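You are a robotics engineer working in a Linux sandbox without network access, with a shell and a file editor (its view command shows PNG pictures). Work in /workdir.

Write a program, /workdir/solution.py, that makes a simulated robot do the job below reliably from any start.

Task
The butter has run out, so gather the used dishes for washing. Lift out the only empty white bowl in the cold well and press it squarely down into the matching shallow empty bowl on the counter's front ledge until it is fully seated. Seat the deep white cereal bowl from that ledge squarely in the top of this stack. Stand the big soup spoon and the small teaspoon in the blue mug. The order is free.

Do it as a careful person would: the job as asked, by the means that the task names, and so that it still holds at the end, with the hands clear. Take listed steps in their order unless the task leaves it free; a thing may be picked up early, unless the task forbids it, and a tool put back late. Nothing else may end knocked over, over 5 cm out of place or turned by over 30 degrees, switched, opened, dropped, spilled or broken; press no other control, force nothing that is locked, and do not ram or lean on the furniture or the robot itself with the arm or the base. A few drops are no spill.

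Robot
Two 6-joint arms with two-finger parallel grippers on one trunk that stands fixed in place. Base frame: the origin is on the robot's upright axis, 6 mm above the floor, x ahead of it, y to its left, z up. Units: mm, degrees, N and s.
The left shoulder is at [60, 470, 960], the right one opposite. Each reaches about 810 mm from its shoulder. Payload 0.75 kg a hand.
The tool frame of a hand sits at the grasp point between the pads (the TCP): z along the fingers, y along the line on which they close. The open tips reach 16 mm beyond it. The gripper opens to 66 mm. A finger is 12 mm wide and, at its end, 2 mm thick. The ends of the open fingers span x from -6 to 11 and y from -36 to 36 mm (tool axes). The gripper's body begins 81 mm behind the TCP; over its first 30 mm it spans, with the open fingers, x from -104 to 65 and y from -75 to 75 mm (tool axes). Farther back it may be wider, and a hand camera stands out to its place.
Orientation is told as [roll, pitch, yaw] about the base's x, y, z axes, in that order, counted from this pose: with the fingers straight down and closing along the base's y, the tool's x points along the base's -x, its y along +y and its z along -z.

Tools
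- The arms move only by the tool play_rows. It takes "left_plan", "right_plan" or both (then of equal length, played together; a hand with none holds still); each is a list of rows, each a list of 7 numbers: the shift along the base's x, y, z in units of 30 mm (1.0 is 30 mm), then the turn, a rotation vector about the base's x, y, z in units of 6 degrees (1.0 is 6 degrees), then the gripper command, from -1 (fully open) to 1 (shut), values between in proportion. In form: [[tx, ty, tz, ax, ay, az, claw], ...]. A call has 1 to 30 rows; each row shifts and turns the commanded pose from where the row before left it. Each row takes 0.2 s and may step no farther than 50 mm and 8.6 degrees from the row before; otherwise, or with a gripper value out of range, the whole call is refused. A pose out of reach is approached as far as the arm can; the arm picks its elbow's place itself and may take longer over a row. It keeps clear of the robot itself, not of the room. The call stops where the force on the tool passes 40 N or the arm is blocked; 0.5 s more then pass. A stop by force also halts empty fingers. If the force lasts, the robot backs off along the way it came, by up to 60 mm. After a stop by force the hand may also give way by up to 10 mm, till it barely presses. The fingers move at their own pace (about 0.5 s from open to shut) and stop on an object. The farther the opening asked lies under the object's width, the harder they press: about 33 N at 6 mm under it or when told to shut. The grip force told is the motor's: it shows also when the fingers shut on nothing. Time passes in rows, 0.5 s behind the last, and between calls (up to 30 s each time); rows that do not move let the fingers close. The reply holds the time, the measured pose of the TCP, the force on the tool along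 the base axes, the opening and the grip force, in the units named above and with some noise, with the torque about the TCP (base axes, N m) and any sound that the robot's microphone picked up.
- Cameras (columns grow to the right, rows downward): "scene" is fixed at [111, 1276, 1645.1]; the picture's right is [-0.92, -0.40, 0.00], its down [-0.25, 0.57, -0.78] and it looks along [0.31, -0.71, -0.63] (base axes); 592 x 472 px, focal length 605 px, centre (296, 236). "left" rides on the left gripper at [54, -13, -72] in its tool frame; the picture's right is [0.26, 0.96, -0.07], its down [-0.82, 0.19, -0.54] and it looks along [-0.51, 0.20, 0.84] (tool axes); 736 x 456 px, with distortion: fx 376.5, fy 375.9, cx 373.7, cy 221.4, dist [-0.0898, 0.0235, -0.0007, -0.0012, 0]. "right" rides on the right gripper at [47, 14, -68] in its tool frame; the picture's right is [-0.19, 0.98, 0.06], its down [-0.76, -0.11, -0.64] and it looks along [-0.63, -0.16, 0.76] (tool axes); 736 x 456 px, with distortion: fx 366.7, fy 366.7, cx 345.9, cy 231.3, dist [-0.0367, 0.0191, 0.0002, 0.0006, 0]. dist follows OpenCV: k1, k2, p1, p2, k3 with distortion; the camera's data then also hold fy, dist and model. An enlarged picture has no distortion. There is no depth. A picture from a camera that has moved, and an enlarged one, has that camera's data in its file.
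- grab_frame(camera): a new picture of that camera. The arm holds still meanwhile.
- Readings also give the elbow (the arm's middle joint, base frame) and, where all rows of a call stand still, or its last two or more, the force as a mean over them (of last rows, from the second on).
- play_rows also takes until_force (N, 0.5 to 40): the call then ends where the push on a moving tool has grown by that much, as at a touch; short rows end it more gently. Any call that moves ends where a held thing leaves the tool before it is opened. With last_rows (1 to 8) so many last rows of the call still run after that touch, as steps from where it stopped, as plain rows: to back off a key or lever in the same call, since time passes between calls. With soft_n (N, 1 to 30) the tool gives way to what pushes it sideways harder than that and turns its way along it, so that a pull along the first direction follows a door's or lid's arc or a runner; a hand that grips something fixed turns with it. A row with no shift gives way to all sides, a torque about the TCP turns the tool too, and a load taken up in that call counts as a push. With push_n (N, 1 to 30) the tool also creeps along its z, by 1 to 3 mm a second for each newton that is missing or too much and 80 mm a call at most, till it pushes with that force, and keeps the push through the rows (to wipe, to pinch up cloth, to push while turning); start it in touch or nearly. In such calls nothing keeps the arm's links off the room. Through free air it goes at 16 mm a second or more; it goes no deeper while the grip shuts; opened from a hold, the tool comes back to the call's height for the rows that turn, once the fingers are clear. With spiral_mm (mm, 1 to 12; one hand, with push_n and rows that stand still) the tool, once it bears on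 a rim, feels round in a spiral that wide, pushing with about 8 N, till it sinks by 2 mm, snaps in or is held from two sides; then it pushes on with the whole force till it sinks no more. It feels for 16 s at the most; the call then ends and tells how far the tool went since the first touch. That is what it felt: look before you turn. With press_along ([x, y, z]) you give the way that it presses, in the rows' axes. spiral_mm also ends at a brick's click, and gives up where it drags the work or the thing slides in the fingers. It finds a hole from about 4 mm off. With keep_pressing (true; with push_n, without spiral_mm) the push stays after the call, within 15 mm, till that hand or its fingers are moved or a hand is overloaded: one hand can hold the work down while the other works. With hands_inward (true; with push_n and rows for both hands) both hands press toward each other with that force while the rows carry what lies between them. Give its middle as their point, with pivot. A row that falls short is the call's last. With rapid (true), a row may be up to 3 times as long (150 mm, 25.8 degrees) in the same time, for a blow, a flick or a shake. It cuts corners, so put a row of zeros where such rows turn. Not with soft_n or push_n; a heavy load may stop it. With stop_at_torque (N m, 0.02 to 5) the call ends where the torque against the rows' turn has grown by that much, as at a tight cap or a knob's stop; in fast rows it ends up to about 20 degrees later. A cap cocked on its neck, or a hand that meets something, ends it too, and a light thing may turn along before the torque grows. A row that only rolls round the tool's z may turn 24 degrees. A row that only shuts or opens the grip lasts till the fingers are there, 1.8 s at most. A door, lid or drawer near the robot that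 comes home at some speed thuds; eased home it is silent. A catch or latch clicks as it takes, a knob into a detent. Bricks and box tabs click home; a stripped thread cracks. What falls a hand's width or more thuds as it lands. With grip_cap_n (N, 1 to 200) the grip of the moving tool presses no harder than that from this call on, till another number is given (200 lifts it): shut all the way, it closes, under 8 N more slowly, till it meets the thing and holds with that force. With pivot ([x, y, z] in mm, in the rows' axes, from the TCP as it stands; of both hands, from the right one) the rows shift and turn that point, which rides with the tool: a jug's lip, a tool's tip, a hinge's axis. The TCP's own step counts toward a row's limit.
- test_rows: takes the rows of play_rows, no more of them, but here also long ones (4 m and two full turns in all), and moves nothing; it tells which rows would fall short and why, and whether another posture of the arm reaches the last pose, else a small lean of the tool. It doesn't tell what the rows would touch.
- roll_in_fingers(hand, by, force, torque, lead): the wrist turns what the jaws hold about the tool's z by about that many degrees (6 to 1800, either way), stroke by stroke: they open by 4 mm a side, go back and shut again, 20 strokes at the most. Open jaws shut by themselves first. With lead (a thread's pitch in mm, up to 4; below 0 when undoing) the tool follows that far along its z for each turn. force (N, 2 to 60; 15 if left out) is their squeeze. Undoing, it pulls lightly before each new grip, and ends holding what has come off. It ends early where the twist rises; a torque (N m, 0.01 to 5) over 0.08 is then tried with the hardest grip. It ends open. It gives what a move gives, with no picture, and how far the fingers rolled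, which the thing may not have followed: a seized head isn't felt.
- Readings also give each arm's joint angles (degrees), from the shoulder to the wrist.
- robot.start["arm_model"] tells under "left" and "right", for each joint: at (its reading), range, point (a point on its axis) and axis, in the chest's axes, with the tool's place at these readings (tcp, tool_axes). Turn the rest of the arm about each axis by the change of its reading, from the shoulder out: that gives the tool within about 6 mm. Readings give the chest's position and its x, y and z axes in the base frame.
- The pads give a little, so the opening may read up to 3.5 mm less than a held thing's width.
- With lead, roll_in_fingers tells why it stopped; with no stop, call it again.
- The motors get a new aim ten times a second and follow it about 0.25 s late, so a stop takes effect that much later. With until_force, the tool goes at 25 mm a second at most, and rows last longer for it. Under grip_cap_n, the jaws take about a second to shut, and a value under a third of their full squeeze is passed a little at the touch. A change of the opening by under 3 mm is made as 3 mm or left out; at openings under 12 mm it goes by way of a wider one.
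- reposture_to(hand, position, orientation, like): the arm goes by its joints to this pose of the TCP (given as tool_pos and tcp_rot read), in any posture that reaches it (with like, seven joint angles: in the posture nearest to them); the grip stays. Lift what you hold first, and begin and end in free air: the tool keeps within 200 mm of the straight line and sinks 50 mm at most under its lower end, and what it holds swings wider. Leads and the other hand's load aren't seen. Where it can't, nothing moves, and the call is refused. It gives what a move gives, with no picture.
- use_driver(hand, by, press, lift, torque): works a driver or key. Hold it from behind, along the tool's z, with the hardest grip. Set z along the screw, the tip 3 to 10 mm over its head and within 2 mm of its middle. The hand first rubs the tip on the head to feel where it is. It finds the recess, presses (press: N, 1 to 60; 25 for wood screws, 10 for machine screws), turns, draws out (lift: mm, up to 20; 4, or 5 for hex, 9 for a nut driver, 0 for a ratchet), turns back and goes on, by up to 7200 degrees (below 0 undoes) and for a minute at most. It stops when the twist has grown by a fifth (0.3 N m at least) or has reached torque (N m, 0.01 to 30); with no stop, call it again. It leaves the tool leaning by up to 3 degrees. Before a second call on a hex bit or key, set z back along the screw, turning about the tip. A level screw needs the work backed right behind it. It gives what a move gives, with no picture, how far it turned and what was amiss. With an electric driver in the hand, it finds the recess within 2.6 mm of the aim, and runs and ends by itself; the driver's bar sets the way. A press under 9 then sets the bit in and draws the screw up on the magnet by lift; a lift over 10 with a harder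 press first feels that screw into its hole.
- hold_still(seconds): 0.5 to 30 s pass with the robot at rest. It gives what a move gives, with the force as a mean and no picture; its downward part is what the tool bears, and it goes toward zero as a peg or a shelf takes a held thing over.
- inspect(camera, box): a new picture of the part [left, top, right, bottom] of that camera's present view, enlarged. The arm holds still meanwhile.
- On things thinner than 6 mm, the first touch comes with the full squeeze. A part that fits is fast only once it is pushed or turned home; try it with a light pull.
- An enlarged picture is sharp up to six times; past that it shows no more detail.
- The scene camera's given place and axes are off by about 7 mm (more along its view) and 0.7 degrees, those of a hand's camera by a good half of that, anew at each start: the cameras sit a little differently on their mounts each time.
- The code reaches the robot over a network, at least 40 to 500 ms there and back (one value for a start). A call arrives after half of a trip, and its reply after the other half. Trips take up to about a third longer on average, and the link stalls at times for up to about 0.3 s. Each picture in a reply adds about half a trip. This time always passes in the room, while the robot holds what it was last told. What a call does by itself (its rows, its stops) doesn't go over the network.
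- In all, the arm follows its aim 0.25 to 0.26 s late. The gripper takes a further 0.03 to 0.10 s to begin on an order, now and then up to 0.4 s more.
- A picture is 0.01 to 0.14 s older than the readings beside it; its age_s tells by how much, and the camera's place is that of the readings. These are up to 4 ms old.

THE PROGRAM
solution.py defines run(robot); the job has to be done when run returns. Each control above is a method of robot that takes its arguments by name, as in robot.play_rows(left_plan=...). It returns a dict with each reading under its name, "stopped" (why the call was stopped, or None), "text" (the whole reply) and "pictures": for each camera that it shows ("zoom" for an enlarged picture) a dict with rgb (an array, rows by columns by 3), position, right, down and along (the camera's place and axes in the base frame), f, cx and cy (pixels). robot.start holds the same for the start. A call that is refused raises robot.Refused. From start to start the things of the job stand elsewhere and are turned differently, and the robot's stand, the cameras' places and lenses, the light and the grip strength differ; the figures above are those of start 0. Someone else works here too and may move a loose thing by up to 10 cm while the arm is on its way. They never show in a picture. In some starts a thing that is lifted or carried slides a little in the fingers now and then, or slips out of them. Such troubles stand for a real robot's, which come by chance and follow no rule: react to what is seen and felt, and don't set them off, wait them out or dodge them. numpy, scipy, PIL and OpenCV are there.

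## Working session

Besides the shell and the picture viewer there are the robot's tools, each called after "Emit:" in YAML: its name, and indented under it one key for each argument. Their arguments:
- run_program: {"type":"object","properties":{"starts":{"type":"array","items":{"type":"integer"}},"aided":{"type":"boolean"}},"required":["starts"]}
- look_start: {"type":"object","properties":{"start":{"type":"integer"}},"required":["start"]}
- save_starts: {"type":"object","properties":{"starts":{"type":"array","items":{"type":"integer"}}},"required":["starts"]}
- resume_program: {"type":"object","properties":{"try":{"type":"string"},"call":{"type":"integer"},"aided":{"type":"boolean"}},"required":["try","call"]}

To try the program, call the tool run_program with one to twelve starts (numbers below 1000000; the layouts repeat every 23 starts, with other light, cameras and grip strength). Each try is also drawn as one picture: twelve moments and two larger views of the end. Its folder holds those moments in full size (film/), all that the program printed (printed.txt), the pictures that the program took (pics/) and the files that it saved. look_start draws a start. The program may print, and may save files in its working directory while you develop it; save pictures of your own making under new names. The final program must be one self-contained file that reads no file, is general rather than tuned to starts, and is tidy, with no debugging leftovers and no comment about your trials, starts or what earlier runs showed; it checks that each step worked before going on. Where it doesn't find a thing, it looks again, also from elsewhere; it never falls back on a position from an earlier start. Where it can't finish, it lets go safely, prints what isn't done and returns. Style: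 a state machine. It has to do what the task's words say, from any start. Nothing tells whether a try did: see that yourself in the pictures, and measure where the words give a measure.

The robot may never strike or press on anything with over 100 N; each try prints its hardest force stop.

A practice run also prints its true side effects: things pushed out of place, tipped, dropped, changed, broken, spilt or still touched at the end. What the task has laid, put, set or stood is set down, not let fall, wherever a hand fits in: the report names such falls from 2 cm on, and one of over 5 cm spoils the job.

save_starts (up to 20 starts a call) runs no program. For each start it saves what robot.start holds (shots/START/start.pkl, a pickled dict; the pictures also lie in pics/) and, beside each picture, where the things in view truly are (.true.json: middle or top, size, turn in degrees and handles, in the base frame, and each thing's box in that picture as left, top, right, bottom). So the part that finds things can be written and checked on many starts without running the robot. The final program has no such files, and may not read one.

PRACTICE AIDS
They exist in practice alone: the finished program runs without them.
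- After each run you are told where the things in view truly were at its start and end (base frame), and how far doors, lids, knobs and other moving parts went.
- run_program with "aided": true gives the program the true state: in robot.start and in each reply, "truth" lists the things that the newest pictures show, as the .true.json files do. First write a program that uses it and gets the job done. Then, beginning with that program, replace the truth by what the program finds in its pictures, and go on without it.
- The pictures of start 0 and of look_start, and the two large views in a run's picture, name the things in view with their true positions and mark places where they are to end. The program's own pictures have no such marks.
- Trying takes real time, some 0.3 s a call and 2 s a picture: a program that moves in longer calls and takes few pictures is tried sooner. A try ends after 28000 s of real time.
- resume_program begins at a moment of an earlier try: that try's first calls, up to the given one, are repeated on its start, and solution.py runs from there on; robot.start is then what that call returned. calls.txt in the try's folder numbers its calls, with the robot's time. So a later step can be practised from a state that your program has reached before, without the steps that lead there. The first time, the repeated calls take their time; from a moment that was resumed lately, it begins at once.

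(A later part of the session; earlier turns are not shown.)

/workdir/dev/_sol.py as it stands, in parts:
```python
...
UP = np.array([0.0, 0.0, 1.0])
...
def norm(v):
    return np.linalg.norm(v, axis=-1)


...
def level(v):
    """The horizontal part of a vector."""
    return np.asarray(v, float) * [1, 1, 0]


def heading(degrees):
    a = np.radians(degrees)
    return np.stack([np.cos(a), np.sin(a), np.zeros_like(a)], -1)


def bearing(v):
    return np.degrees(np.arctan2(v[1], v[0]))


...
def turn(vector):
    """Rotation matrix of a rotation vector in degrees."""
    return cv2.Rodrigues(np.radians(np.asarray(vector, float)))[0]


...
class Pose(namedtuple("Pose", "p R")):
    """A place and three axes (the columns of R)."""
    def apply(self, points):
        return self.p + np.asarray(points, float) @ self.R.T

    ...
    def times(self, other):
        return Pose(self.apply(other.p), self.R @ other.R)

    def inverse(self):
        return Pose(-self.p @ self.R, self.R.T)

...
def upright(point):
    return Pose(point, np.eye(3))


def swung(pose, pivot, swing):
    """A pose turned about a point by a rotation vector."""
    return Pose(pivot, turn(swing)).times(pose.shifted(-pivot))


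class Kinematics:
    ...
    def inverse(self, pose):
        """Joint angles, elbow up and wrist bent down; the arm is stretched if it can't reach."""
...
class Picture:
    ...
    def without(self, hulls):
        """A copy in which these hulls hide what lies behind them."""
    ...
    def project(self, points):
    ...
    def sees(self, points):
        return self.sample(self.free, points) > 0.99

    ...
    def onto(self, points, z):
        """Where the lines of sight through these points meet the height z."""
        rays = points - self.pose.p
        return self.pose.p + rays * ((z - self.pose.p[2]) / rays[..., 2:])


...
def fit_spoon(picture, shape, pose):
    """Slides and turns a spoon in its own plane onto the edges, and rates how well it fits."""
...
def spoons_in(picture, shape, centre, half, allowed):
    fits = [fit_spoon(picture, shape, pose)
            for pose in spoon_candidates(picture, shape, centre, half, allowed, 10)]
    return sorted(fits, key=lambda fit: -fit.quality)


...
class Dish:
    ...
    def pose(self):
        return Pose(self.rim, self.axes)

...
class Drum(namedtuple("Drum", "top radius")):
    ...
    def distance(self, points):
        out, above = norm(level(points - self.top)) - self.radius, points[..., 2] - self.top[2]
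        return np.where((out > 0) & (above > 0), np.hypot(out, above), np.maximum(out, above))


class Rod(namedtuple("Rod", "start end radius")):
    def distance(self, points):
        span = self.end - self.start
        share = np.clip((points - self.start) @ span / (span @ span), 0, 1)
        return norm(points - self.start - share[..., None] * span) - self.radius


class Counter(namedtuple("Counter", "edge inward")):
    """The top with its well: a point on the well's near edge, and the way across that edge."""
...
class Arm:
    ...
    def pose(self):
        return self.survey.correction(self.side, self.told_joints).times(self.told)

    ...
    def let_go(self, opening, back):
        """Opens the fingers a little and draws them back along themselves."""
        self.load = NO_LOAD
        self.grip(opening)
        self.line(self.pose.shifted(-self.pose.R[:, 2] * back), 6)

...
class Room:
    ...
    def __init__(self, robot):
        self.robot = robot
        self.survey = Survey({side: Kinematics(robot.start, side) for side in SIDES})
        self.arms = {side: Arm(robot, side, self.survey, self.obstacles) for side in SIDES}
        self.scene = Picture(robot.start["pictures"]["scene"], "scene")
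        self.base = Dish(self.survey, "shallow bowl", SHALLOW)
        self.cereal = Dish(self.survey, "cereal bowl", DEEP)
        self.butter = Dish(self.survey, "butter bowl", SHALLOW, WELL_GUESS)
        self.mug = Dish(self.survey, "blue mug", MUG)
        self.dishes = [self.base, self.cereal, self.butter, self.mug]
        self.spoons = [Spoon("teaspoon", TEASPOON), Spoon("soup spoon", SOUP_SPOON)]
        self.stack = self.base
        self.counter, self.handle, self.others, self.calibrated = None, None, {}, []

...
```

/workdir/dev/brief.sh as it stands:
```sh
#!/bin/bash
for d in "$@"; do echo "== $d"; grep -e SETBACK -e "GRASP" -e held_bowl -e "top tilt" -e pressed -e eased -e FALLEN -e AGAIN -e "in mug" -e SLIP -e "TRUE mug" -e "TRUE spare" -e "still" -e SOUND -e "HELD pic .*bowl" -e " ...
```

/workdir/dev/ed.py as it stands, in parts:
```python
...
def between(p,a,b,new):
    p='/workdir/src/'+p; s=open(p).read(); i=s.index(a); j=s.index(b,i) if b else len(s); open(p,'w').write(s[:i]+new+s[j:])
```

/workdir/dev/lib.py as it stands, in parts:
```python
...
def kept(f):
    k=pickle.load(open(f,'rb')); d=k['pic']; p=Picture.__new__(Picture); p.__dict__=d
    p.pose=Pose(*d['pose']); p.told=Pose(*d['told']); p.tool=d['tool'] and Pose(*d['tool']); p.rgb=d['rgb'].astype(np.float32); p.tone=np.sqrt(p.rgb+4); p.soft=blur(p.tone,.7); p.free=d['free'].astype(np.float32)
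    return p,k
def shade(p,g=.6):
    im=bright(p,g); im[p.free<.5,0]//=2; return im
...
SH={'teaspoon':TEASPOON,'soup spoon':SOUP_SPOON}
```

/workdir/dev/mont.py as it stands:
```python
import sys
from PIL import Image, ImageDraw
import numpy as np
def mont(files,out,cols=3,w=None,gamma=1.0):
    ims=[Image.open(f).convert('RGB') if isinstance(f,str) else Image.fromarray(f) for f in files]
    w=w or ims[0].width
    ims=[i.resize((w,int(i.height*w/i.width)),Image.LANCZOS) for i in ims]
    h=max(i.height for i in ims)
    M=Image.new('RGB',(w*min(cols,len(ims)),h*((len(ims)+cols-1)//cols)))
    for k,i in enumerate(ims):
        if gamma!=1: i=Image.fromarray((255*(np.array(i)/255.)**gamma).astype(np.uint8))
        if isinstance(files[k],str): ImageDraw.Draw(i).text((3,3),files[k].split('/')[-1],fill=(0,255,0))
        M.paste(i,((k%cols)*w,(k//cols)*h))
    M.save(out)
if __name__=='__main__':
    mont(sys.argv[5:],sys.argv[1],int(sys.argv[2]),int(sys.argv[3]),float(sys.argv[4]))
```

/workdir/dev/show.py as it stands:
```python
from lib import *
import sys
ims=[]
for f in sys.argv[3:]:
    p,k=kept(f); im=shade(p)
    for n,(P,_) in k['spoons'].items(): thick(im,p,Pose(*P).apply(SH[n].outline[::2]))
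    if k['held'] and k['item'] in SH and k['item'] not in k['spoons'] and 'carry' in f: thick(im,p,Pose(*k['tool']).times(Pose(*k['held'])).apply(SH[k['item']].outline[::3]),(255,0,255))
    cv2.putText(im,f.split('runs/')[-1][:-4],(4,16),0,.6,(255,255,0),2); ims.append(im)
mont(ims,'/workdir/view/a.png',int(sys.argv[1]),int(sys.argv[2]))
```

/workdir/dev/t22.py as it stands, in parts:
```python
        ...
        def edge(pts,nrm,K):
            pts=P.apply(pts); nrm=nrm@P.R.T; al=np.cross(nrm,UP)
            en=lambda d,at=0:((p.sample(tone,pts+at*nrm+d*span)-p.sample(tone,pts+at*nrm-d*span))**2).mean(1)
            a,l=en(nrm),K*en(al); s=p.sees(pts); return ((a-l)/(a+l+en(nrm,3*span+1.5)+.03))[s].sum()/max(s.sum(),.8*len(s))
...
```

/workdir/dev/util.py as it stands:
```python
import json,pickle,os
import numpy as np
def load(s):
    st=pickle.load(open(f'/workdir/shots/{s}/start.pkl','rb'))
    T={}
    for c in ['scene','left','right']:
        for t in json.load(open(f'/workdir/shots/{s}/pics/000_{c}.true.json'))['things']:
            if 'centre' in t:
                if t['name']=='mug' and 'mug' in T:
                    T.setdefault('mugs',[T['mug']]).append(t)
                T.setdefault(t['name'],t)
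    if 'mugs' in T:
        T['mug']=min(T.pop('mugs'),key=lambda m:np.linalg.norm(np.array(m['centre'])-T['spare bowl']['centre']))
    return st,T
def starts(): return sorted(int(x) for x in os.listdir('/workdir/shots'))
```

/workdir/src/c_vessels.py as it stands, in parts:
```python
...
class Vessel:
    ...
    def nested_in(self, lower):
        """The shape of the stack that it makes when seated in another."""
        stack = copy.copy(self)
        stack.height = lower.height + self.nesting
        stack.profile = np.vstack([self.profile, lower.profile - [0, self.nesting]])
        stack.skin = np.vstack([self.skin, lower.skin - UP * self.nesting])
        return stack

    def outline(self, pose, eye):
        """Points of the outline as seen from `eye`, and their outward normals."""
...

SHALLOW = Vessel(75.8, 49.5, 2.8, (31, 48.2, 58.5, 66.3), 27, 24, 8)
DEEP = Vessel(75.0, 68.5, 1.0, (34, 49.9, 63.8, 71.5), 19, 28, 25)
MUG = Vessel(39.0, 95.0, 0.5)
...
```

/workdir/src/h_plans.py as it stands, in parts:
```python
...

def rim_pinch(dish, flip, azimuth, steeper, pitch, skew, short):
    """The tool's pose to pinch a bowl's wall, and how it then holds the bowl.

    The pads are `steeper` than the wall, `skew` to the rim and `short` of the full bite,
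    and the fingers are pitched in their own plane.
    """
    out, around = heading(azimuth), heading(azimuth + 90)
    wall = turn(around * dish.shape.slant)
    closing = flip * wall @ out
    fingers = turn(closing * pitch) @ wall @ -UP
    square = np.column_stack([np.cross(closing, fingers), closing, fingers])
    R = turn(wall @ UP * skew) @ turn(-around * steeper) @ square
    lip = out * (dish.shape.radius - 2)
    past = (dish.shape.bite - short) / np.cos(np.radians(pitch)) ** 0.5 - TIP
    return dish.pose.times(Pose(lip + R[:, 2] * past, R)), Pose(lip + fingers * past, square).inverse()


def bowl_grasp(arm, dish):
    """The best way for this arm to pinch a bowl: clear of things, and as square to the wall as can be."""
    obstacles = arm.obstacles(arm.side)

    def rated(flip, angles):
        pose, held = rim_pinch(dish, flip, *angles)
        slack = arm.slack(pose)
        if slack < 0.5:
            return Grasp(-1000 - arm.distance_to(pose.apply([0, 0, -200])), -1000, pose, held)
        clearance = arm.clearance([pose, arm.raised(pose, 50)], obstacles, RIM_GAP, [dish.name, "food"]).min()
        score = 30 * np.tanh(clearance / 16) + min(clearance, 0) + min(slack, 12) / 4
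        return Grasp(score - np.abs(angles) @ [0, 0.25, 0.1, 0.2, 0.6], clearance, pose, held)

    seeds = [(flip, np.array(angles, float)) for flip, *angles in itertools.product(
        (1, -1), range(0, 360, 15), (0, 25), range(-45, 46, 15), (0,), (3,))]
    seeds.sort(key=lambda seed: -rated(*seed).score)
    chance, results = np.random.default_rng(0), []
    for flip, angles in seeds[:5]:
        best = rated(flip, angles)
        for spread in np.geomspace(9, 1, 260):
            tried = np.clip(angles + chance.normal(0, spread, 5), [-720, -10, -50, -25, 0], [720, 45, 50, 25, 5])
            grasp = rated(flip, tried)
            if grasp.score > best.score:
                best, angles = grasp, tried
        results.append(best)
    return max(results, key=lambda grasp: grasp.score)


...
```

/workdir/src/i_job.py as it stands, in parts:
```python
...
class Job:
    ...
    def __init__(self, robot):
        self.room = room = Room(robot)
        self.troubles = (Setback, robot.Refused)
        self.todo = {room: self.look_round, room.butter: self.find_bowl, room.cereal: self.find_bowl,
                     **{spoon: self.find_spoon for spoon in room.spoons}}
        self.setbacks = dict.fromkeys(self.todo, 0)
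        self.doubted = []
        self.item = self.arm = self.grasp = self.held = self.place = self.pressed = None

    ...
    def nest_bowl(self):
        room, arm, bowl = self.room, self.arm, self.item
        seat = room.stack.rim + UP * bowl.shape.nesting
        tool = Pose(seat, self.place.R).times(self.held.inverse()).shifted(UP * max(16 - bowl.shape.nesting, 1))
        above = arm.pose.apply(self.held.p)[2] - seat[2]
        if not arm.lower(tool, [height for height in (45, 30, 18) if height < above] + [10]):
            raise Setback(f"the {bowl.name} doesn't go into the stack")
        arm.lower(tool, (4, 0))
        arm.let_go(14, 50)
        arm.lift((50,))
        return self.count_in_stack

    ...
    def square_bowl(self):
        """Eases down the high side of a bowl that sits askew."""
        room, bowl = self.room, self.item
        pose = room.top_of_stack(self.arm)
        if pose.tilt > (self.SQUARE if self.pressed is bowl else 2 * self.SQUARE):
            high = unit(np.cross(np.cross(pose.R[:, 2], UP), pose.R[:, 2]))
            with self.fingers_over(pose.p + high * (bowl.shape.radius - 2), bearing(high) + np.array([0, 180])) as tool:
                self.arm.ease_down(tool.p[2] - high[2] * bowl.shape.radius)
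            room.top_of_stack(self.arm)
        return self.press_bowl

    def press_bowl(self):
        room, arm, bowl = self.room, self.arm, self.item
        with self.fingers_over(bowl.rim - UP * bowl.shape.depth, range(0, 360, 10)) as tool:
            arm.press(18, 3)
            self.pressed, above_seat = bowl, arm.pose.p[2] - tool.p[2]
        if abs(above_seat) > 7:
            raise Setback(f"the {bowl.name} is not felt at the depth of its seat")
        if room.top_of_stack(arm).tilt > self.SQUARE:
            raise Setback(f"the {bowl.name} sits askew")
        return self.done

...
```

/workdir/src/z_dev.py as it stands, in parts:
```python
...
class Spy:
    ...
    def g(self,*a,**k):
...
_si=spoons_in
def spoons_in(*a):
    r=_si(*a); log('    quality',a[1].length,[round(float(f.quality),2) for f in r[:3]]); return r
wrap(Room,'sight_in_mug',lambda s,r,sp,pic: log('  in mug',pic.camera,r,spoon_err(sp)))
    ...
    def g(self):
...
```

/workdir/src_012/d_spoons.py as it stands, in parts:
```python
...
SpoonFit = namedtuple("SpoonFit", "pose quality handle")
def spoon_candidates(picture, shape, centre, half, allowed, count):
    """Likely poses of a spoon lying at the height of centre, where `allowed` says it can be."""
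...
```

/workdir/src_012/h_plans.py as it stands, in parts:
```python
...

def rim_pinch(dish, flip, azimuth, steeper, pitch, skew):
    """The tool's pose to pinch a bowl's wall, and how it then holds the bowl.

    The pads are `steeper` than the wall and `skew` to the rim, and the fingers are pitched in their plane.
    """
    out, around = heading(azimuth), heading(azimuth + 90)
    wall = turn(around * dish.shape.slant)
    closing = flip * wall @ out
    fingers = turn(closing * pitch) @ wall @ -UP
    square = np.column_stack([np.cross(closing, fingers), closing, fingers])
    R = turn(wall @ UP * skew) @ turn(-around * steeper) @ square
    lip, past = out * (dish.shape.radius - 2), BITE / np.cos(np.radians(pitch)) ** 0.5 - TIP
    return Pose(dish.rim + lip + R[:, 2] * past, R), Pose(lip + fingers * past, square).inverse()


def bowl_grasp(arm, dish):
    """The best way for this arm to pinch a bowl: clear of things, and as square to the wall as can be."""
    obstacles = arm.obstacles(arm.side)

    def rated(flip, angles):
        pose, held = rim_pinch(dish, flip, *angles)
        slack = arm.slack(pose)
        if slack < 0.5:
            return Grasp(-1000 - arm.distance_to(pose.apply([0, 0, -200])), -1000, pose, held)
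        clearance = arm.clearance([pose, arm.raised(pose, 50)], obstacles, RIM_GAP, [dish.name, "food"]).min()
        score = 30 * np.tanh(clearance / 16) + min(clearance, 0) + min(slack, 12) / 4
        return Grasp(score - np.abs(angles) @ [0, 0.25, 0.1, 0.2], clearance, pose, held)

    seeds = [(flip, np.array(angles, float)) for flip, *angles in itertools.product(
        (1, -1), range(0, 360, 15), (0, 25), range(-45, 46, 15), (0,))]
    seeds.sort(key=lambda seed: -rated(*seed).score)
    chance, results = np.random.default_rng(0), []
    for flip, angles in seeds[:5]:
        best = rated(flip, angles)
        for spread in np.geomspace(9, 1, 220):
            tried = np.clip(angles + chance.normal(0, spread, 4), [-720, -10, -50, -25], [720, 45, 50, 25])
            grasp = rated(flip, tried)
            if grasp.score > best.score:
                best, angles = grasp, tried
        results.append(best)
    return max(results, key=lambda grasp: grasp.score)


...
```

```bash
cd /workdir && dev/brief.sh 014_start{7,8,10,11,12,14}
```

```text
== 014_start7

 GRASP right 23 clear 32 [ 666.5 -339.4 817.5] turns [-18.4 -22.7] ; still scene True 0.95 0.78 [0.3 0. 0.3]; HELD pic butter bowl [ 5.5 -3.5 -9.9] tilt 0.4 8; held_bowl (([0.4, 3.8, 7.6]), (8.0)) stack seen True; TRUE spare bowl [455.0, -334.0, 932.0] moved [-5. 6. 0.] yaw -15.0 tilt 0 z [907.0, 957.0]; top tilt [ 7.6 -13.8] true 8; eased 0.3 [ 3.9 1.3 10. ]; top tilt [-1.2 -0. ] true 0; pressed 18 at 1.0; top tilt [-0.8 -0.2] true 0;
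 GRASP right 32 clear 35 [411.6 -77. 968.7] turns [0.4 0.1] ; still scene True 0.99 0.93 [0.4 0.3 0.8]; gap 9.6 ; HELD pic cereal bowl [ 7.5 4.3 -3.9] tilt 0.2 0; held_bowl (([ 0.2, -4.1, 0.7]), (0.8)) stack seen True; top tilt [ 0. -0.8] true 0; pressed 18 at 1.8; top tilt [-0.5 -1. ] true 0;
 GRASP right 61 clear 52 [ 369.7 -842.6 926.9] turns [-0. -0.] ; gap 6.3 ; in mug right True teaspoon err [18.1 -4.6 10.8] yaw -5.0;
 GRASP right 66 clear 36 [ 251. -485.7 929. ] turns [ 0. -0.] ; gap 8.5 ; in mug right True soup spoon err [2.1 6.7 6.8] yaw -5.6;
== 014_start8

 GRASP left 6 clear 8 [704.6 407.9 803.4] turns [ 6.8 12.7] ; still scene True 0.91 0.90 [-0.2 0.4 -0.9]; gap 6.9 ; HELD pic butter bowl [ 2.5 -2.1 -7.4] tilt 0.6 2; held_bowl (([-3.1, 1.7, 1.3]), (2.8)) stack seen True; TRUE spare bowl [496.0, 293.0, 915.0] moved [-10. 3. 0.] yaw -87.0 tilt 0 z [890.0, 940.0]; top tilt [5.2 1.9] true 6; pressed 18 at 2.8; top tilt [5.1 2.3] true 6;
SETBACK Setback('the butter bowl sits askew'); top tilt [4.9 2. ] true 6; eased -0.6 [ 2.3 -2.1 9.7]; top tilt [-0.3 -0.4] true 0; pressed 18 at 0.7; top tilt [-0.3 -0.3] true 0;
 GRASP left 32 clear 33 [523.6 546.1 951.7] turns [ 0.3 -0.1] ; still scene True 0.92 0.96 [-0.1 -0.1 0.1]; HELD pic cereal bowl [ 0.5 4.5 -6.3] tilt 0.1 2; held_bowl (([ 3.4, -4.7, 1.2]), (2.3)) stack seen True; top tilt [0.4 0.3] true 0; pressed 18 at 2.8; top tilt [0.4 0.3] true 0;
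 GRASP left 65 clear 53 [373.2 43.1 913.2] turns [-0. 0.] ; gap 6.3 ; in mug left True teaspoon err [-4.4 -0.3 3.4] yaw 3.5;
 GRASP right 42 clear 78 [ 516.3 -139.2 913.4] turns [-0. 0.] relay [ 463.6 -128.7 897.2]; gap 5.2 ;
 GRASP left 65 clear 38 [ 435. -104.9 912.7] turns [ 0. -0.] ; gap 8.0 ; in mug left False soup spoon err [-13.2 0.1 15.5] yaw -3.0; in mug left False soup spoon err [-13.2 0.1 15.5] yaw -3.0; in mug left True soup spoon err [ 5.8 -0.7 8.4] yaw -7.4;
== 014_start10

 GRASP right 25 clear 32 [ 636. -257.6 805.4] turns [18. -5.4] ; still scene True 0.81 0.40 [ 0.3 0.3 -0.1]; HELD pic butter bowl [-1.8 -6.7 -2.6] tilt 0.5 7; held_bowl (([4. , 3.5, 3.7]), (6.5)) stack seen True; TRUE spare bowl [396.0, -349.0, 923.0] moved [-6. 5. 0.] yaw -96.0 tilt 0 z [898.0, 947.0]; top tilt [-1.5 -7. ] true 7; eased 0.4 [3.1 2.4 9.8]; top tilt [0. 0.2] true 0; pressed 18 at 0.7; top tilt [-0.1 0.1] true 0;
 GRASP right 32 clear 34 [ 392.7 -109.4 957.7] turns [ 0.1 -0. ] ; still scene False 0.33 0.82 [-0.6 -0.2 0.2]; still right False 0.22 0.53 [-1.9 0.5 1.1];
SETBACK Setback('the cereal bowl is not seen where it was');
 GRASP right 32 clear 34 [328. -40.9 957.7] turns [0.1 0. ] ; still scene True 0.99 0.95 [-0. 0.3 -0.6]; HELD pic cereal bowl [-1.1 1.7 -2.8] tilt 0.3 2; held_bowl (([ 0.9, -4.6, 0.3]), (1.4)) stack seen True; top tilt [-0.6 -0.7] true 0; pressed 18 at 2.0; top tilt [-0.6 -0.7] true 0;
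 GRASP right 12 clear 9 [ 310.4 -419.6 919.9] turns [ 0. -0.] relay [ 452.4 -638. 901.9]; gap 4.6 ; gap 0.0 SLIP;
SETBACK Setback('the right hand has lost its hold');
SETBACK Setback('the teaspoon is not found');
SETBACK Setback('the teaspoon is not found');
SETBACK Setback('the teaspoon is not found');
 GRASP right 61 clear 70 [ 416.9 -878.4 920.2] turns [-0. 0.] ; gap 8.6 ; in mug right True soup spoon err [-18.8 -1.9 -3.2] yaw 8.1;
== 014_start11

 GRASP left 30 clear 26 [623.8 416.1 817.2] turns [ 3.9 -0.2] ; still scene True 0.89 0.58 [ 0. 0.1 -0.1]; gap 5.3 ; HELD pic butter bowl [ 4.6 -4.3 -3.3] tilt 0.3 2; held_bowl (([-1.2, -0.6, 2.8]), (2.3)) stack seen True; TRUE spare bowl [440.0, 293.0, 932.0] moved [-8. 7. 0.] yaw -175.0 tilt 0 z [907.0, 956.0]; top tilt [ 7.5 -6.3] true 10; eased 0.5 [ 2.5 -1.8 7.3]; top tilt [1.1 0.1] true 0; pressed 18 at -0.1; top tilt [0.7 0.1] true 0;
 GRASP left 32 clear 37 [520.4 485.5 965.8] turns [0. 0.1] ; still scene True 0.73 0.40 [0.5 0.2 0.8]; gap 9.9 ; HELD pic cereal bowl [ 0.5 -3.3 -5. ] tilt 0.3 6; held_bowl (([ 2. , -4.8, 6.5]), (6.1)) stack seen True; top tilt [-0.7 0.9] true 2; pressed 18 at 2.9; top tilt [-0.7 0.8] true 2;
 GRASP left 35 clear 14 [414.1 76. 924.4] turns [0. 0.] ; gap 6.5 ; in mug left True teaspoon err [2.9 1.7 4.9] yaw -15.4;
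 GRASP right 41 clear 72 [451.9 -55.9 931.9] turns [0. 0.] relay [440.5 -26.9 915.8]; gap 8.4 ; gap 0.0 SLIP;
SETBACK Setback('the right hand has lost its hold');
 GRASP right 42 clear 65 [447.3 -59.2 931.7] turns [0. 0.] relay [440.4 -67.3 915.6]; gap 8.1 ;
 GRASP left 67 clear 59 [402. -62.3 931.3] turns [0. 0.] ; gap 8.1 ; in mug left False soup spoon err [-11.6 0.9 15.8] yaw -13.0; in mug left False soup spoon err [-11.6 0.9 15.8] yaw -13.0; in mug left True soup spoon err [-12.9 -0.9 3.3] yaw 14.8;
== 014_start12

 GRASP left 27 clear 24 [648. 400.7 802.5] turns [ 5.8 -2.2] ; still scene True 1.00 0.50 [ 0.5 -0.1 0.1]; gap 5.3 ; HELD pic butter bowl [ 1. -5.3 -6.8] tilt 0.5 2; held_bowl None stack seen True; TRUE spare bowl [450.0, 318.0, 922.0] moved [0. 6. 0.] yaw -90.0 tilt 0 z [897.0, 947.0]; top tilt [ 1.4 -1. ] true 2; pressed 18 at 1.0; top tilt [ 0.1 -0.2] true 0;
 GRASP left 32 clear 36 [494.8 523.7 956.5] turns [ 0.1 -0.3] ; still scene True 1.00 0.34 [0.4 0.2 0.3]; gap 9.9 ; HELD pic cereal bowl [-2. 2.4 -3.5] tilt 0.3 1; held_bowl (([-1.5, -3.8, 2.5]), (0.6)) stack seen True; top tilt [-0.6 0.1] true 0; pressed 18 at 2.3; top tilt [-0.7 0. ] true 0;
 GRASP right 44 clear 74 [ 319.5 -187.7 917.8] turns [-0. 0.] ; gap 6.5 ; TRUE mug [452.0, 150.0, 945.0] moved [-2. 5. 0.] yaw 56.0 tilt 0 z [897.0, 992.0]; in mug right False teaspoon err [-2.8 6.9 13.7] yaw -21.0; in mug right False teaspoon err [-2.8 6.9 13.7] yaw -21.0; in mug right False teaspoon err [-2.8 6.9 13.7] yaw -21.0;
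SETBACK Setback('the teaspoon is not seen in the mug'); in mug right False teaspoon err [-2.8 6.9 13.7] yaw -21.0; in mug right False teaspoon err [-2.8 6.9 13.7] yaw -21.0; in mug right False teaspoon err [-2.8 6.9 13.7] yaw -21.0;
SETBACK Setback('the teaspoon is not seen in the mug');
 GRASP left 62 clear 77 [297.3 -23.3 922.2] turns [-0. 0.] ; gap 8.4 ; in mug left True soup spoon err [-11.3 2. -1.7] yaw 6.3;
== 014_start14

 GRASP left 28 clear 22 [639.5 479.1 807.6] turns [ 4.2 -0.1] ; still scene True 0.84 0.76 [ 0.2 -0.6 -0.4]; gap 5.9 ; HELD pic butter bowl [ 1. -6.9 -0. ] tilt 0.4 4; held_bowl (([-0.4, 4.6, 1.8]), (4.3)) stack seen True; TRUE spare bowl [467.0, 360.0, 928.0] moved [-7. 1. 0.] yaw 180.0 tilt 0 z [903.0, 952.0]; top tilt [ 4.6 -1.6] true 6; pressed 18 at 1.7; top tilt [ 4.2 -1.3] true 5;
SETBACK Setback('the butter bowl sits askew'); top tilt [ 4.2 -1.4] true 5; eased -0.6 [ 2.5 -0.2 8. ]; top tilt [-0.2 0. ] true 0; pressed 18 at -0.9; top tilt [-0.4 -0.1] true 0;
 GRASP left 32 clear 38 [456.9 585.2 963.9] turns [-0. 0.] ; still scene True 0.98 0.73 [-0.3 0.1 -0.6]; HELD pic cereal bowl [-0.1 0.2 -3.1] tilt 0.2 1; held_bowl (([ 0.4, -3.3, 1.4]), (0.9)) stack seen True; top tilt [-1.3 0.5] true 0; pressed 18 at 1.5; top tilt [-1.1 0.3] true 0;
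 GRASP left 61 clear 40 [457.5 -80.3 924.5] turns [-0. 0.] ; gap 6.8 ; in mug left True teaspoon err [-1.1 2.8 -4.1] yaw -0.2;
 GRASP left 63 clear 30 [369.1 191.5 925.5] turns [-0. -0.] ; gap 9.6 ; in mug left True soup spoon err [-6.7 1.5 0.7] yaw 3.4;
```

```bash
cd /workdir && sed -n '/STATE take_spoon teaspoon/,/not found/p' runs/014_start10/log.txt | grep -v sight | cut -c1-150 | head -52; ls runs/014_start10/*find_spoon* | head -14 | xargs -n1 basename | tr '\n' ' '; cd dev; python show.py 4 400 $(ls ../runs/014_start10/*_spoon*pkl | head -12) $(ls ../runs/014_start12/*check_spoon*pkl | head -4)
```

```text
STATE take_spoon teaspoon call 137 t 302.6 cpu 62
     play 138 r 20  at [ 308.7 -422.  1030.6] err [-1.7 -2.4  0.7] [-0.5  0.2 -0.3] F [12.3 -1.2  4.3] bend 111 gap 34.1 
     play 139 r 2  at [ 310.4 -419.9  995.9] err [-0.  -0.3  1. ] [-0.1 -0.  -0. ] F [ 0.3 -1.9  6.4] bend 117 gap 34.1 
     play 140 r 2  at [ 311.2 -418.5  964.9] err [ 0.8  1.  -0.1] [ 0.2 -0.1  0.1] F [ 0.7 -0.6  7.3] bend 121 gap 34.1 
  handle True teaspoon err [-0.7  1.7  3.9] yaw 0.6
     play 142 r 1  at [ 311.4 -419.7  945.3] err [-0.2 -0.3  0.4] [-0.1 -0.1  0.1] F [ 0.6 -0.9  7.1] bend 123 gap 34.1 
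     play 143 r 1  at [ 311.2 -419.3  931.4] err [-0.5  0.  -0.6] [0.  0.1 0.2] F [ 1.2 -1.1  6.3] bend 125 gap 34.1 
     play 144 r 1  at [ 311.9 -419.3  926.2] err [0.3 0.  0.3] [0.1 0.2 0.1] F [ 1.6 -2.1  7.8] bend 125 gap 34.1 
     play 145 r 0 {'push_n': 3, 'press_along': [0, 0, -1]} at [ 312.7 -419.3  922. ] err   F [ 1.2 -2.4  7.8] bend 125 gap 34.3 
     play 146 r 0  at [ 312.  -418.5  921.5] err   F [ 4.9 -1.8  6.9] bend 126 gap 4.6 
     play 147 r 2  at [ 310.8 -418.6  940.2] err [-1.2 -0.1 -1.3] [ 0.   0.5 -0.3] F [  1.6   0.2 -10.5] bend 124 gap 4.6 
  STOPPED stopped in row 3 (right hand): the held thing left the tool; the commanded pose is now the measured one
     play 148 r 3  at [ 310.8 -419.4  966.7] err [-1.1 -0.9  0.2] [-0.3  0.1 -0.1] F [-1.7 -1.  -0.4] bend 120 gap 0.0 SLIP
SETBACK Setback('the right hand has lost its hold')
STATE recover teaspoon call 148 t 325.4 cpu 62
     play 149 r 5  at [ 311.  -419.4 1017.6] err [0.2 0.  0.9] [-0.2 -0.3 -0.3] F [ 2.2 -1.  -9. ] bend 113 gap 0.0 
     play 150 r 5  at [ 310.1 -418.8 1068.1] err [-0.9  0.6  0.5] [ 0.1 -0.1  0.5] F [ 2.3  1.2 -9.1] bend 105 gap 0.0 
STATE find_spoon teaspoon call 150 t 329.4 cpu 62
  TRUE teaspoon [307.0, -395.0, 905.0] moved [-5. 18.  0.] yaw -77.0 tilt 18 z [893.0, 917.0]
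    quality 140 [0.28, 0.14, 0.08]
  spoons
    quality 140 [0.27, 0.1, 0.09]
  spoons
     play 154 r 19  at [ 244.6 -781.1 1141.3] err [1.7 1.1 1.2] [-0.2  0.6  0.1] F [ -7.7  14.8 -13.3] bend 54 gap 66.0 
    quality 140 [0.14, 0.13, 0.09]
  spoons
     play 156 r 8  at [ 262.8 -616.7 1115.4] err [ 0.8 -1.2  0.4] [-0.1 -0.  -0.2] F [ 9.8 -8.5  5.1] bend 81 gap 66.0 
    quality 140 [0.13, 0.08, 0.08]
  spoons
     play 158 r 7  at [ 348.5 -717.  1139.7] err [ 0.2  1.2 -0.4] [ 0.1  0.1 -0. ] F [-14.   12.5 -12.6] bend 49 gap 66.0 
    quality 140 [0.14, 0.12, 0.09]
  spoons
     play 160 r 12  at [ 274.7 -474.4 1115.9] err [-0.3 -0.7  0.8] [ 0.1 -0.3 -0.3] F [12.7 -0.3  6.2] bend 87 gap 66.0 
    quality 140 [0.14, 0.08, 0.07]
  spoons
     play 162 r 7  at [ 377.7 -560.3 1139.8] err [-0.6  1.6 -0.3] [-0.  -0.2  0.4] F [-13.5   4.3 -10.2] bend 63 gap 66.0 
    quality 140 [0.27, 0.24, 0.23]
  spoons
     play 164 r 16  at [ 303.3 -892.1 1124.8] err [ 0.4 -1.   1.4] [0.3 0.2 0. ] F [-13.1  24.5 -16.8] bend 16 gap 66.0 
    quality 140 [0.19, 0.16, 0.12]
  spoons
     play 166 r 11  at [ 452.7 -724.5 1121.7] err [-1.6 -0.8 -1.8] [ 0.1 -0.1 -0.3] F [-20.1  13.9 -16.5] bend 32 gap 66.0 
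    quality 140 [0.17, 0.07, 0.04]
  spoons
     play 168 r 21  at [ 313.  -287.2 1114.9] err [-0.7 -1.1 -0.1] [-0.  -0.3  0.1] F [-12.   -9.7 -10.3] bend 67 gap 66.0 
    quality 140 [0.33, 0.04, 0.03]
  spoons
     play 170 r 6  at [ 403.9 -354.8 1140.6] err [1.5 0.9 0.5] [ 0.1 -0.2 -0.1] F [-16.3  -5.5 -11.9] bend 54 gap 66.0 
    quality 140 [0.25, 0.22, 0.15]
  spoons
     play 172 r 11  at [ 333.7 -141.7 1123.5] err [-1.  -0.6  0. ] [-0.1  0.2  0.4] F [-11.2 -14.6  -9.7] bend 49 gap 66.0 
    quality 140 [0.13, 0.09, 0.09]
k118_find_spoon_s.pkl k119_find_spoon_s.pkl k121_find_spoon_r.pkl k123_find_spoon_r.pkl k125_find_spoon_r.pkl k127_find_spoon_r.pkl k129_find_spoon_r.pkl k131_find_spoon_r.pkl k133_find_spoon_r.pkl k135_find_spoon_r.pkl k137_find_spoon_r.pkl k151_find_spoon_s.pkl k152_find_spoon_s.pkl k155_find_spoon_r.pkl 
```

View /workdir/view/a.png

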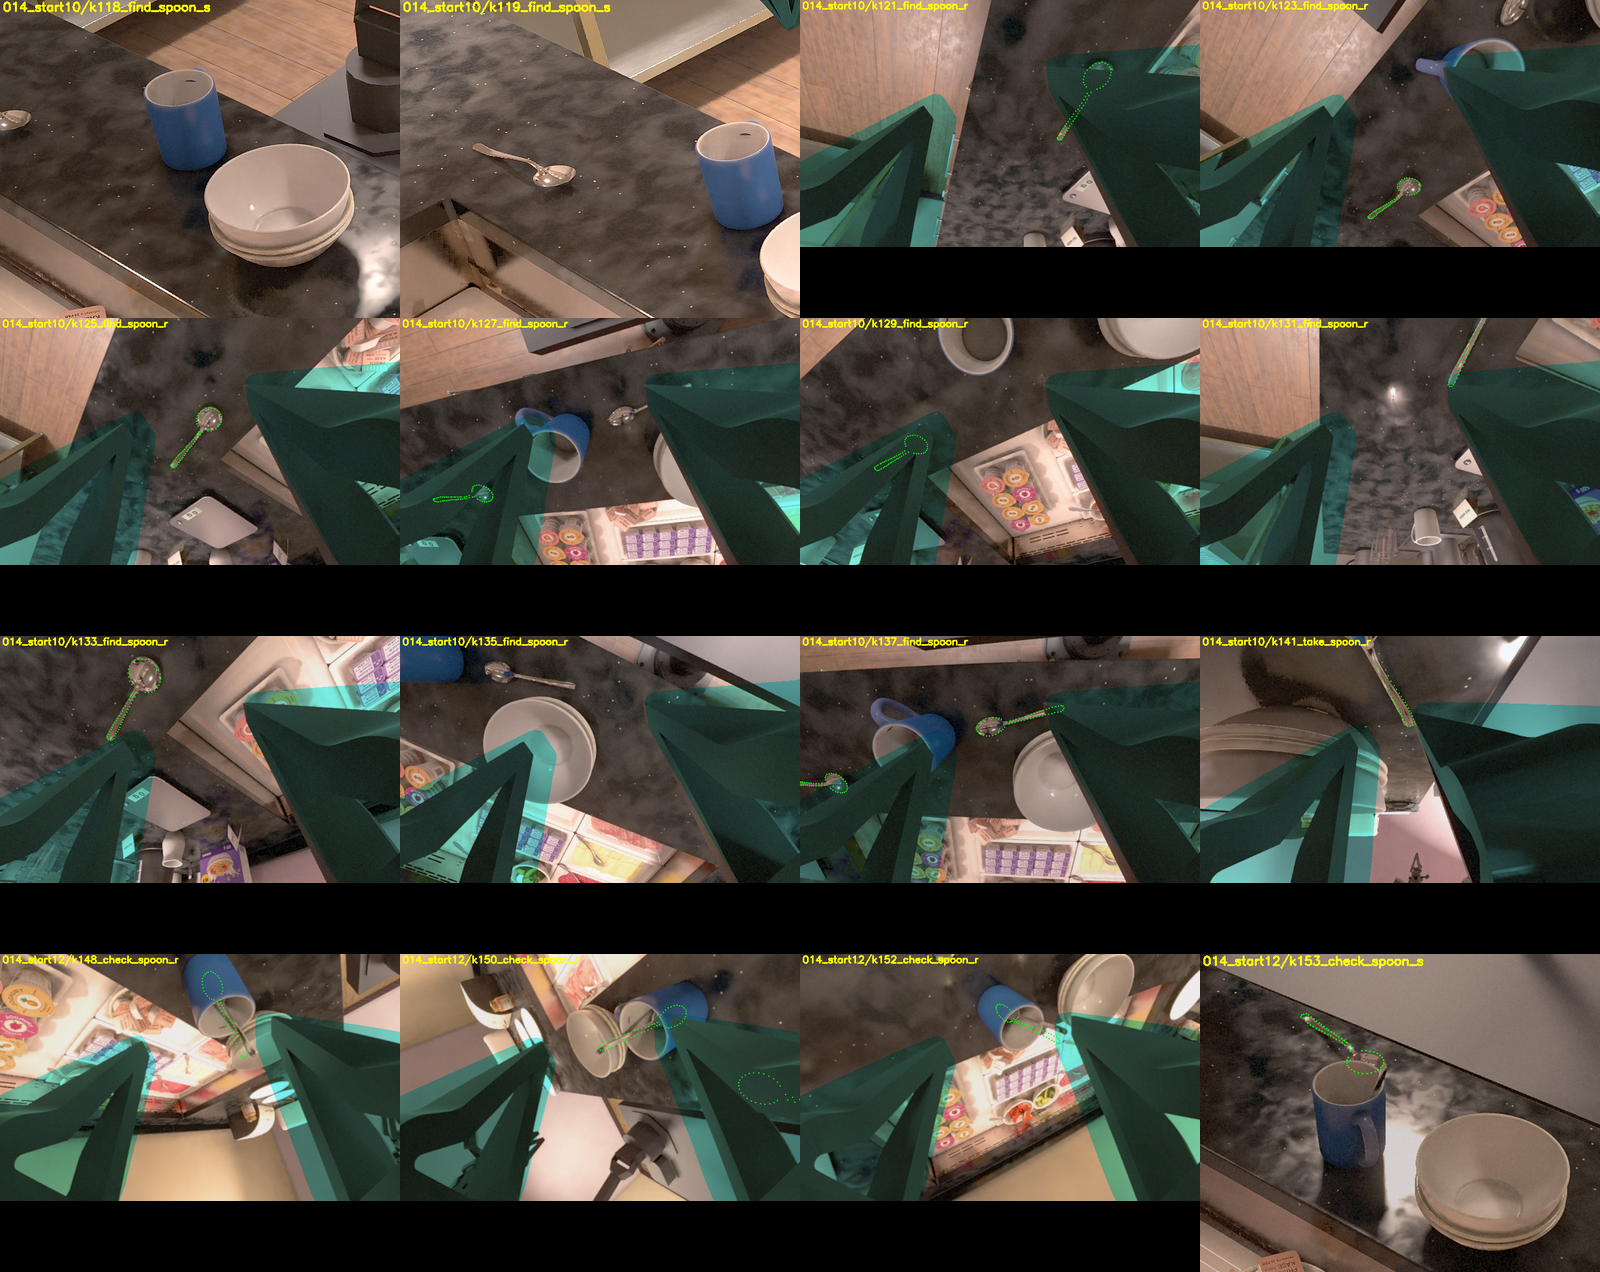

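```bash
cd /workdir/dev && cat > t35.py <<'EOF'
from lib import *
import sys
from multiprocessing import Pool
def one(a):
    f,n=a
    p,k=kept(f); t=k['T'].get(n)
    if not t or t['tilt']>45 or t['tilt']<4: return
    sh=SH[n]; z=k['counter'][0][2]
    P=Pose(np.array([*t['centre'][:2],z]),turn([0,0,t['yaw']]))
    shapes={'cereal bowl':DEEP.nested_in(SHALLOW.nested_in(SHALLOW)),'blue mug':MUG}
    q=p.without([r+shapes[m].skin for m,r in k['rims'].items() if m in shapes])
    if q.sees(P.apply(sh.outline)).mean()<.7: return
    fits=spoons_in(q,sh,P.p,25,lambda g:np.ones(g.shape[:2],bool))
    if not fits: return
    R=[(fit_spoon(q,sh,swung(fit.pose,fit.pose.p+UP*10,fit.pose.R[:,0]*r)),r) for fit in fits[:1] for r in (-30,-20,-10,0,10,20,30)]
    b=max(R,key=lambda x:x[0].quality)
    im=cv2.resize(shade(q),None,fx=3,fy=3,interpolation=cv2.INTER_CUBIC)
    for u in p.project(b[0].pose.apply(sh.outline[::2])): cv2.circle(im,np.rint(u*3+1).astype(int).tolist(),1,(0,255,0),-1)
    c=(3*p.project(P.p)).astype(int); h=300; im=np.pad(im,((900,900),(900,900),(0,0)))[c[1]+900-h:c[1]+900+h,c[0]+900-h:c[0]+900+h].copy()
    cv2.putText(im,f'{f[8:24]} {b[0].quality:.2f}',(3,24),0,.8,(255,255,0),2)
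    return f"{f[8:24]} {f[-5]} {n[:3]} tilt {t['tilt']} "+' '.join(f'{x[0].quality:.2f}' for x in R)+f' handle {b[0].handle:.2f}',im
with Pool(2) as P: R=[r for r in P.map(one,[(f,n) for f in sorted(glob.glob('../runs/01[1-4]_*/k*find_spoon_?.pkl')) for n in SH if not ('014_start10' in f and int(f.split('/k')[1][:3])>175)]) if r]
for r in R: print(r[0])
mont([r[1] for r in R[:8]],'/workdir/view/a.png',4,380)
EOF
OMP_NUM_THREADS=1 python t35.py
```

```text
011_start5/k150_ s tea tilt 5 -0.39 -0.08 0.15 0.33 0.37 0.41 0.38 handle 0.55
011_start5/k155_ r tea tilt 5 0.46 0.39 0.54 0.51 0.34 0.30 0.11 handle 0.88
011_start5/k157_ r tea tilt 5 0.49 0.45 0.60 0.65 0.37 0.13 -0.03 handle 0.78
012_start4/k180_ s sou tilt 4 -0.27 -0.08 0.08 0.30 0.18 -0.00 0.00 handle 0.31
012_start4/k186_ l sou tilt 4 0.45 0.42 0.56 0.74 0.54 0.22 0.22 handle 0.84
012_start4/k188_ l sou tilt 4 0.47 0.57 0.62 0.70 0.47 0.27 0.19 handle 0.87
013_start0/k120_ l tea tilt 5 0.62 0.72 0.84 0.81 0.57 0.44 0.22 handle 0.87
013_start3/k189_ l sou tilt 13 0.27 0.38 0.42 0.33 0.35 0.45 0.36 handle 0.40
014_start10/k169 r tea tilt 18 0.10 0.12 0.32 0.34 0.58 0.52 0.44 handle 0.72
014_start11/k169 s sou tilt 17 0.05 0.05 0.22 0.33 0.47 0.39 0.09 handle 0.60
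014_start11/k170 s sou tilt 17 -0.06 0.06 0.20 0.32 0.38 0.25 0.05 handle 0.58
014_start11/k172 r sou tilt 17 0.12 0.19 0.27 0.45 0.49 0.55 0.43 handle 0.93
014_start11/k174 r sou tilt 17 0.17 0.29 0.31 0.33 0.56 0.52 0.32 handle 0.86
014_start11/k195 l sou tilt 17 0.13 0.25 0.28 0.38 0.34 0.32 0.08 handle 0.57
014_start8/k193_ l sou tilt 4 0.25 0.36 0.45 0.60 0.44 0.39 0.18 handle 0.91
```

View /workdir/view/a.png

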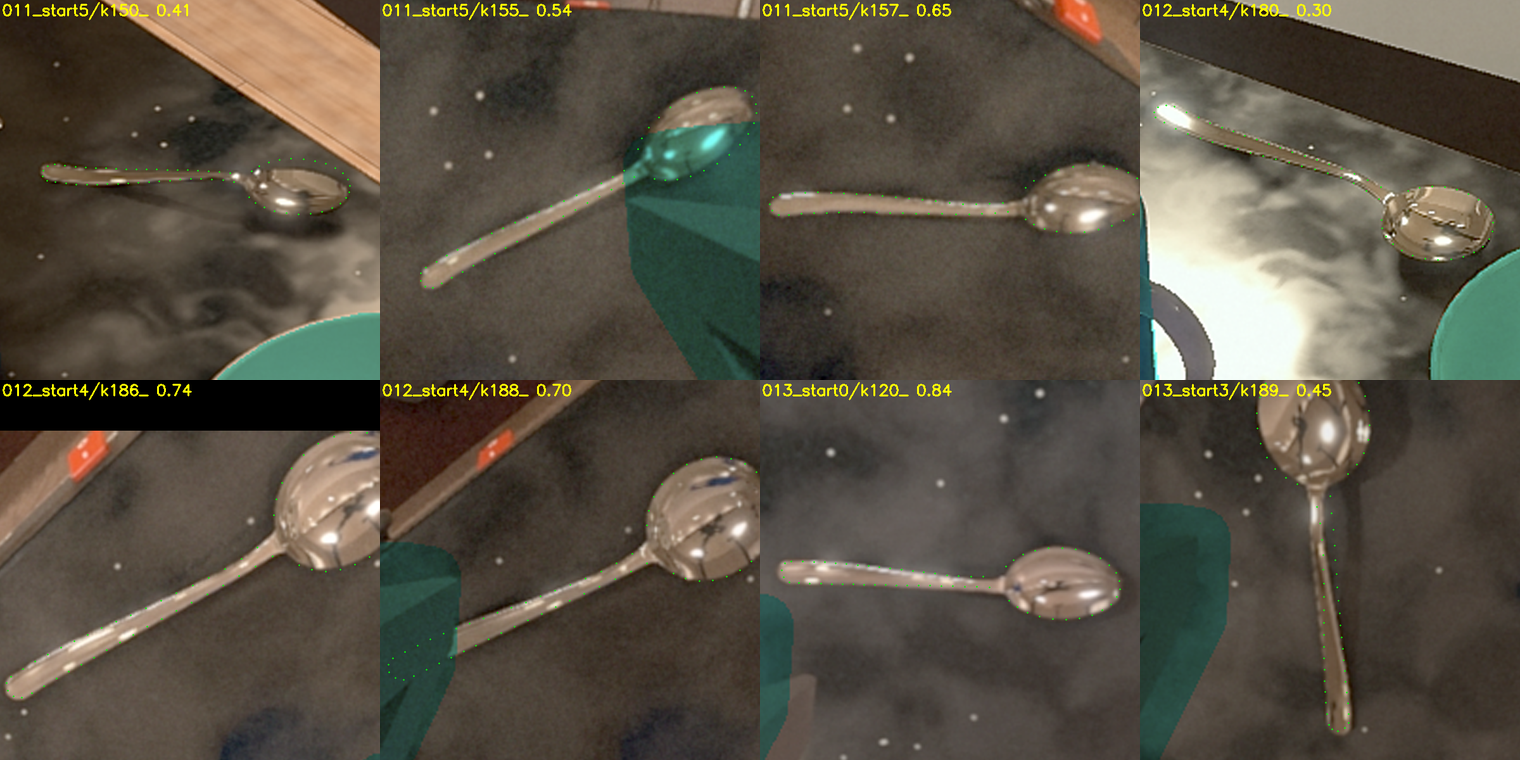

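```bash
cd /workdir && cat > /tmp/e.py <<'EOF'
import sys; sys.path.insert(0,'/workdir/dev'); from ed import *
sub('c_vessels.py','66.3), 27, 24, 8)','66.3), 26, 19, 8)')
sub('c_vessels.py','71.5), 19, 28, 25)','71.5), 19, 26, 25)')
sub('h_plans.py','pitch, skew, short):','pitch, skew):')
sub('h_plans.py','''    The pads are `steeper` than the wall, `skew` to the rim and `short` of the full bite,
    and the fingers are pitched in their own plane.
''','''    The pads are `steeper` than the wall and `skew` to the rim, and the fingers are pitched in their plane.
''')
sub('h_plans.py','(dish.shape.bite - short)','dish.shape.bite')
sub('h_plans.py','[0, 0.25, 0.1, 0.2, 0.6]','[0, 0.25, 0.1, 0.2]')
sub('h_plans.py','(0,), (3,))]','(0,))]')
sub('h_plans.py','np.clip(angles + chance.normal(0, spread, 5), [-720, -10, -50, -25, 0], [720, 45, 50, 25, 5])','np.clip(angles + chance.normal(0, spread, 4), [-720, -10, -50, -25], [720, 45, 50, 25])')
sub('h_plans.py','np.geomspace(9, 1, 260)','np.geomspace(9, 1, 220)')
sub('i_job.py','arm.let_go(14, 50)','arm.let_go(arm.gap + 10, 50)')
sub('i_job.py','pose.tilt > (self.SQUARE if self.pressed is bowl else 2 * self.SQUARE)','pose.tilt > self.SQUARE')
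sub('i_job.py','self.pressed, above_seat = bowl, arm.pose.p[2] - tool.p[2]','above_seat = arm.pose.p[2] - tool.p[2]')
sub('i_job.py',' = self.pressed = None',' = None')
between('d_spoons.py','def spoons_in(',None,'''def fit_lying_spoon(picture, shape, pose, roll):
    """The fit of a spoon that has rolled by this much; its pose is given as if it lay flat."""
    rolled = swung(upright(np.zeros(3)), UP * 8, [roll, 0, 0])
    fit = fit_spoon(picture, shape, pose.times(rolled))
    flat = fit.pose.times(rolled.inverse())
    end, tip = picture.onto(flat.apply([[-50, 0, 0], [50, 0, 0]]), pose.p[2])
    return SpoonFit(Pose((end + tip) / 2, turn(UP * bearing(tip - end))), fit.quality - 0.03 * bool(roll), fit.handle)


def spoons_in(picture, shape, centre, half, allowed):
    return [max((fit_lying_spoon(picture, shape, pose, roll) for roll in (0, -12, 12, -24, 24, 180)),
                key=lambda fit: fit.quality)
            for pose in spoon_candidates(picture, shape, centre, half, allowed, 10)]


''')
sub('z_dev.py','for f in r[:3]]','for f in sorted(r,key=lambda f:-f.quality)[:3]]')
EOF
python /tmp/e.py && ./build.sh; cd dev; cat > t36.py <<'EOF'
from lib import *
import sys,time
from multiprocessing import Pool
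def one(f):
    p,k=kept(f); out=[]
    C=Counter(*k['counter']); z=C.edge[2]
    shapes={'cereal bowl':DEEP.nested_in(SHALLOW.nested_in(SHALLOW)),'blue mug':MUG}
    q=p.without([r+shapes[m].skin for m,r in k['rims'].items() if m in shapes])
    c=p.onto(p.pose.apply([0,0 if p.camera=='scene' else -21,100]),z)
    for n,sh in SH.items():
        fits=spoons_in(q,sh,c,180,C.bears)
        T={m:k['T'][m] for m in SH if m in k['T']}
        on=lambda fit,m: m in T and Rod(*(np.array(T[m]['centre'])+s*heading(T[m]['yaw'])*SH[m].length/2 for s in (-1,1)),0).distance(fit.pose.p)<20
        true=[f_.quality for f_ in fits if n in T and norm(level(fit_p:=f_.pose.p-T[n]['centre']))<12 and abs((bearing(f_.pose.R[:,0])-T[n]['yaw']+180)%360-180)<10]
        seen=0
        if n in T and T[n]['tilt']<45 and np.abs(level(T[n]['centre']-c)).max()<175: seen=q.sees(Pose(np.array([*T[n]['centre'][:2],z]),turn([0,0,T[n]['yaw']])).apply(sh.outline)).mean()
        cross=[f_.quality for f_ in fits if any(on(f_,m) for m in SH if m!=n)]
        false=[f_.quality for f_ in fits if not any(on(f_,m) for m in SH)]
        out.append((f[8:24]+f[-6:-4],n,seen,max(true,default=0),max(cross,default=0),max(false,default=0)))
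    return out
F=[f for f in sorted(glob.glob('../runs/01[2-4]_*/k*find_spoon_?.pkl')) if not ('014_start10' in f and int(f.split('/k')[1][:3])>175)]
with Pool(2) as P: R=sum(P.map(one,F),[])
pickle.dump(R,open('/tmp/t36.pkl','wb'))
for cam in ('s','lr'):
    r=[x for x in R if x[0][-1] in cam]
    print(cam,'true',np.sort([x[3] for x in r if x[2]>.8])[:22],len([x for x in r if x[2]>.8]))
    print(cam,'cross',np.sort([x[4] for x in r])[-14:]); print(cam,'false',np.sort([x[5] for x in r])[-14:],len(r))
for x in R:
    if x[5]>.33 or x[4]>.36 or (x[2]>.8 and x[3]<.3): print(x[:2],np.array(x[2:]))
EOF
time OMP_NUM_THREADS=1 python t36.py
```

```text
1947 solution.py
Still running in the background as job /tmp/bash_jobs.1000/0bb027f8f477 (pid 4754).
```

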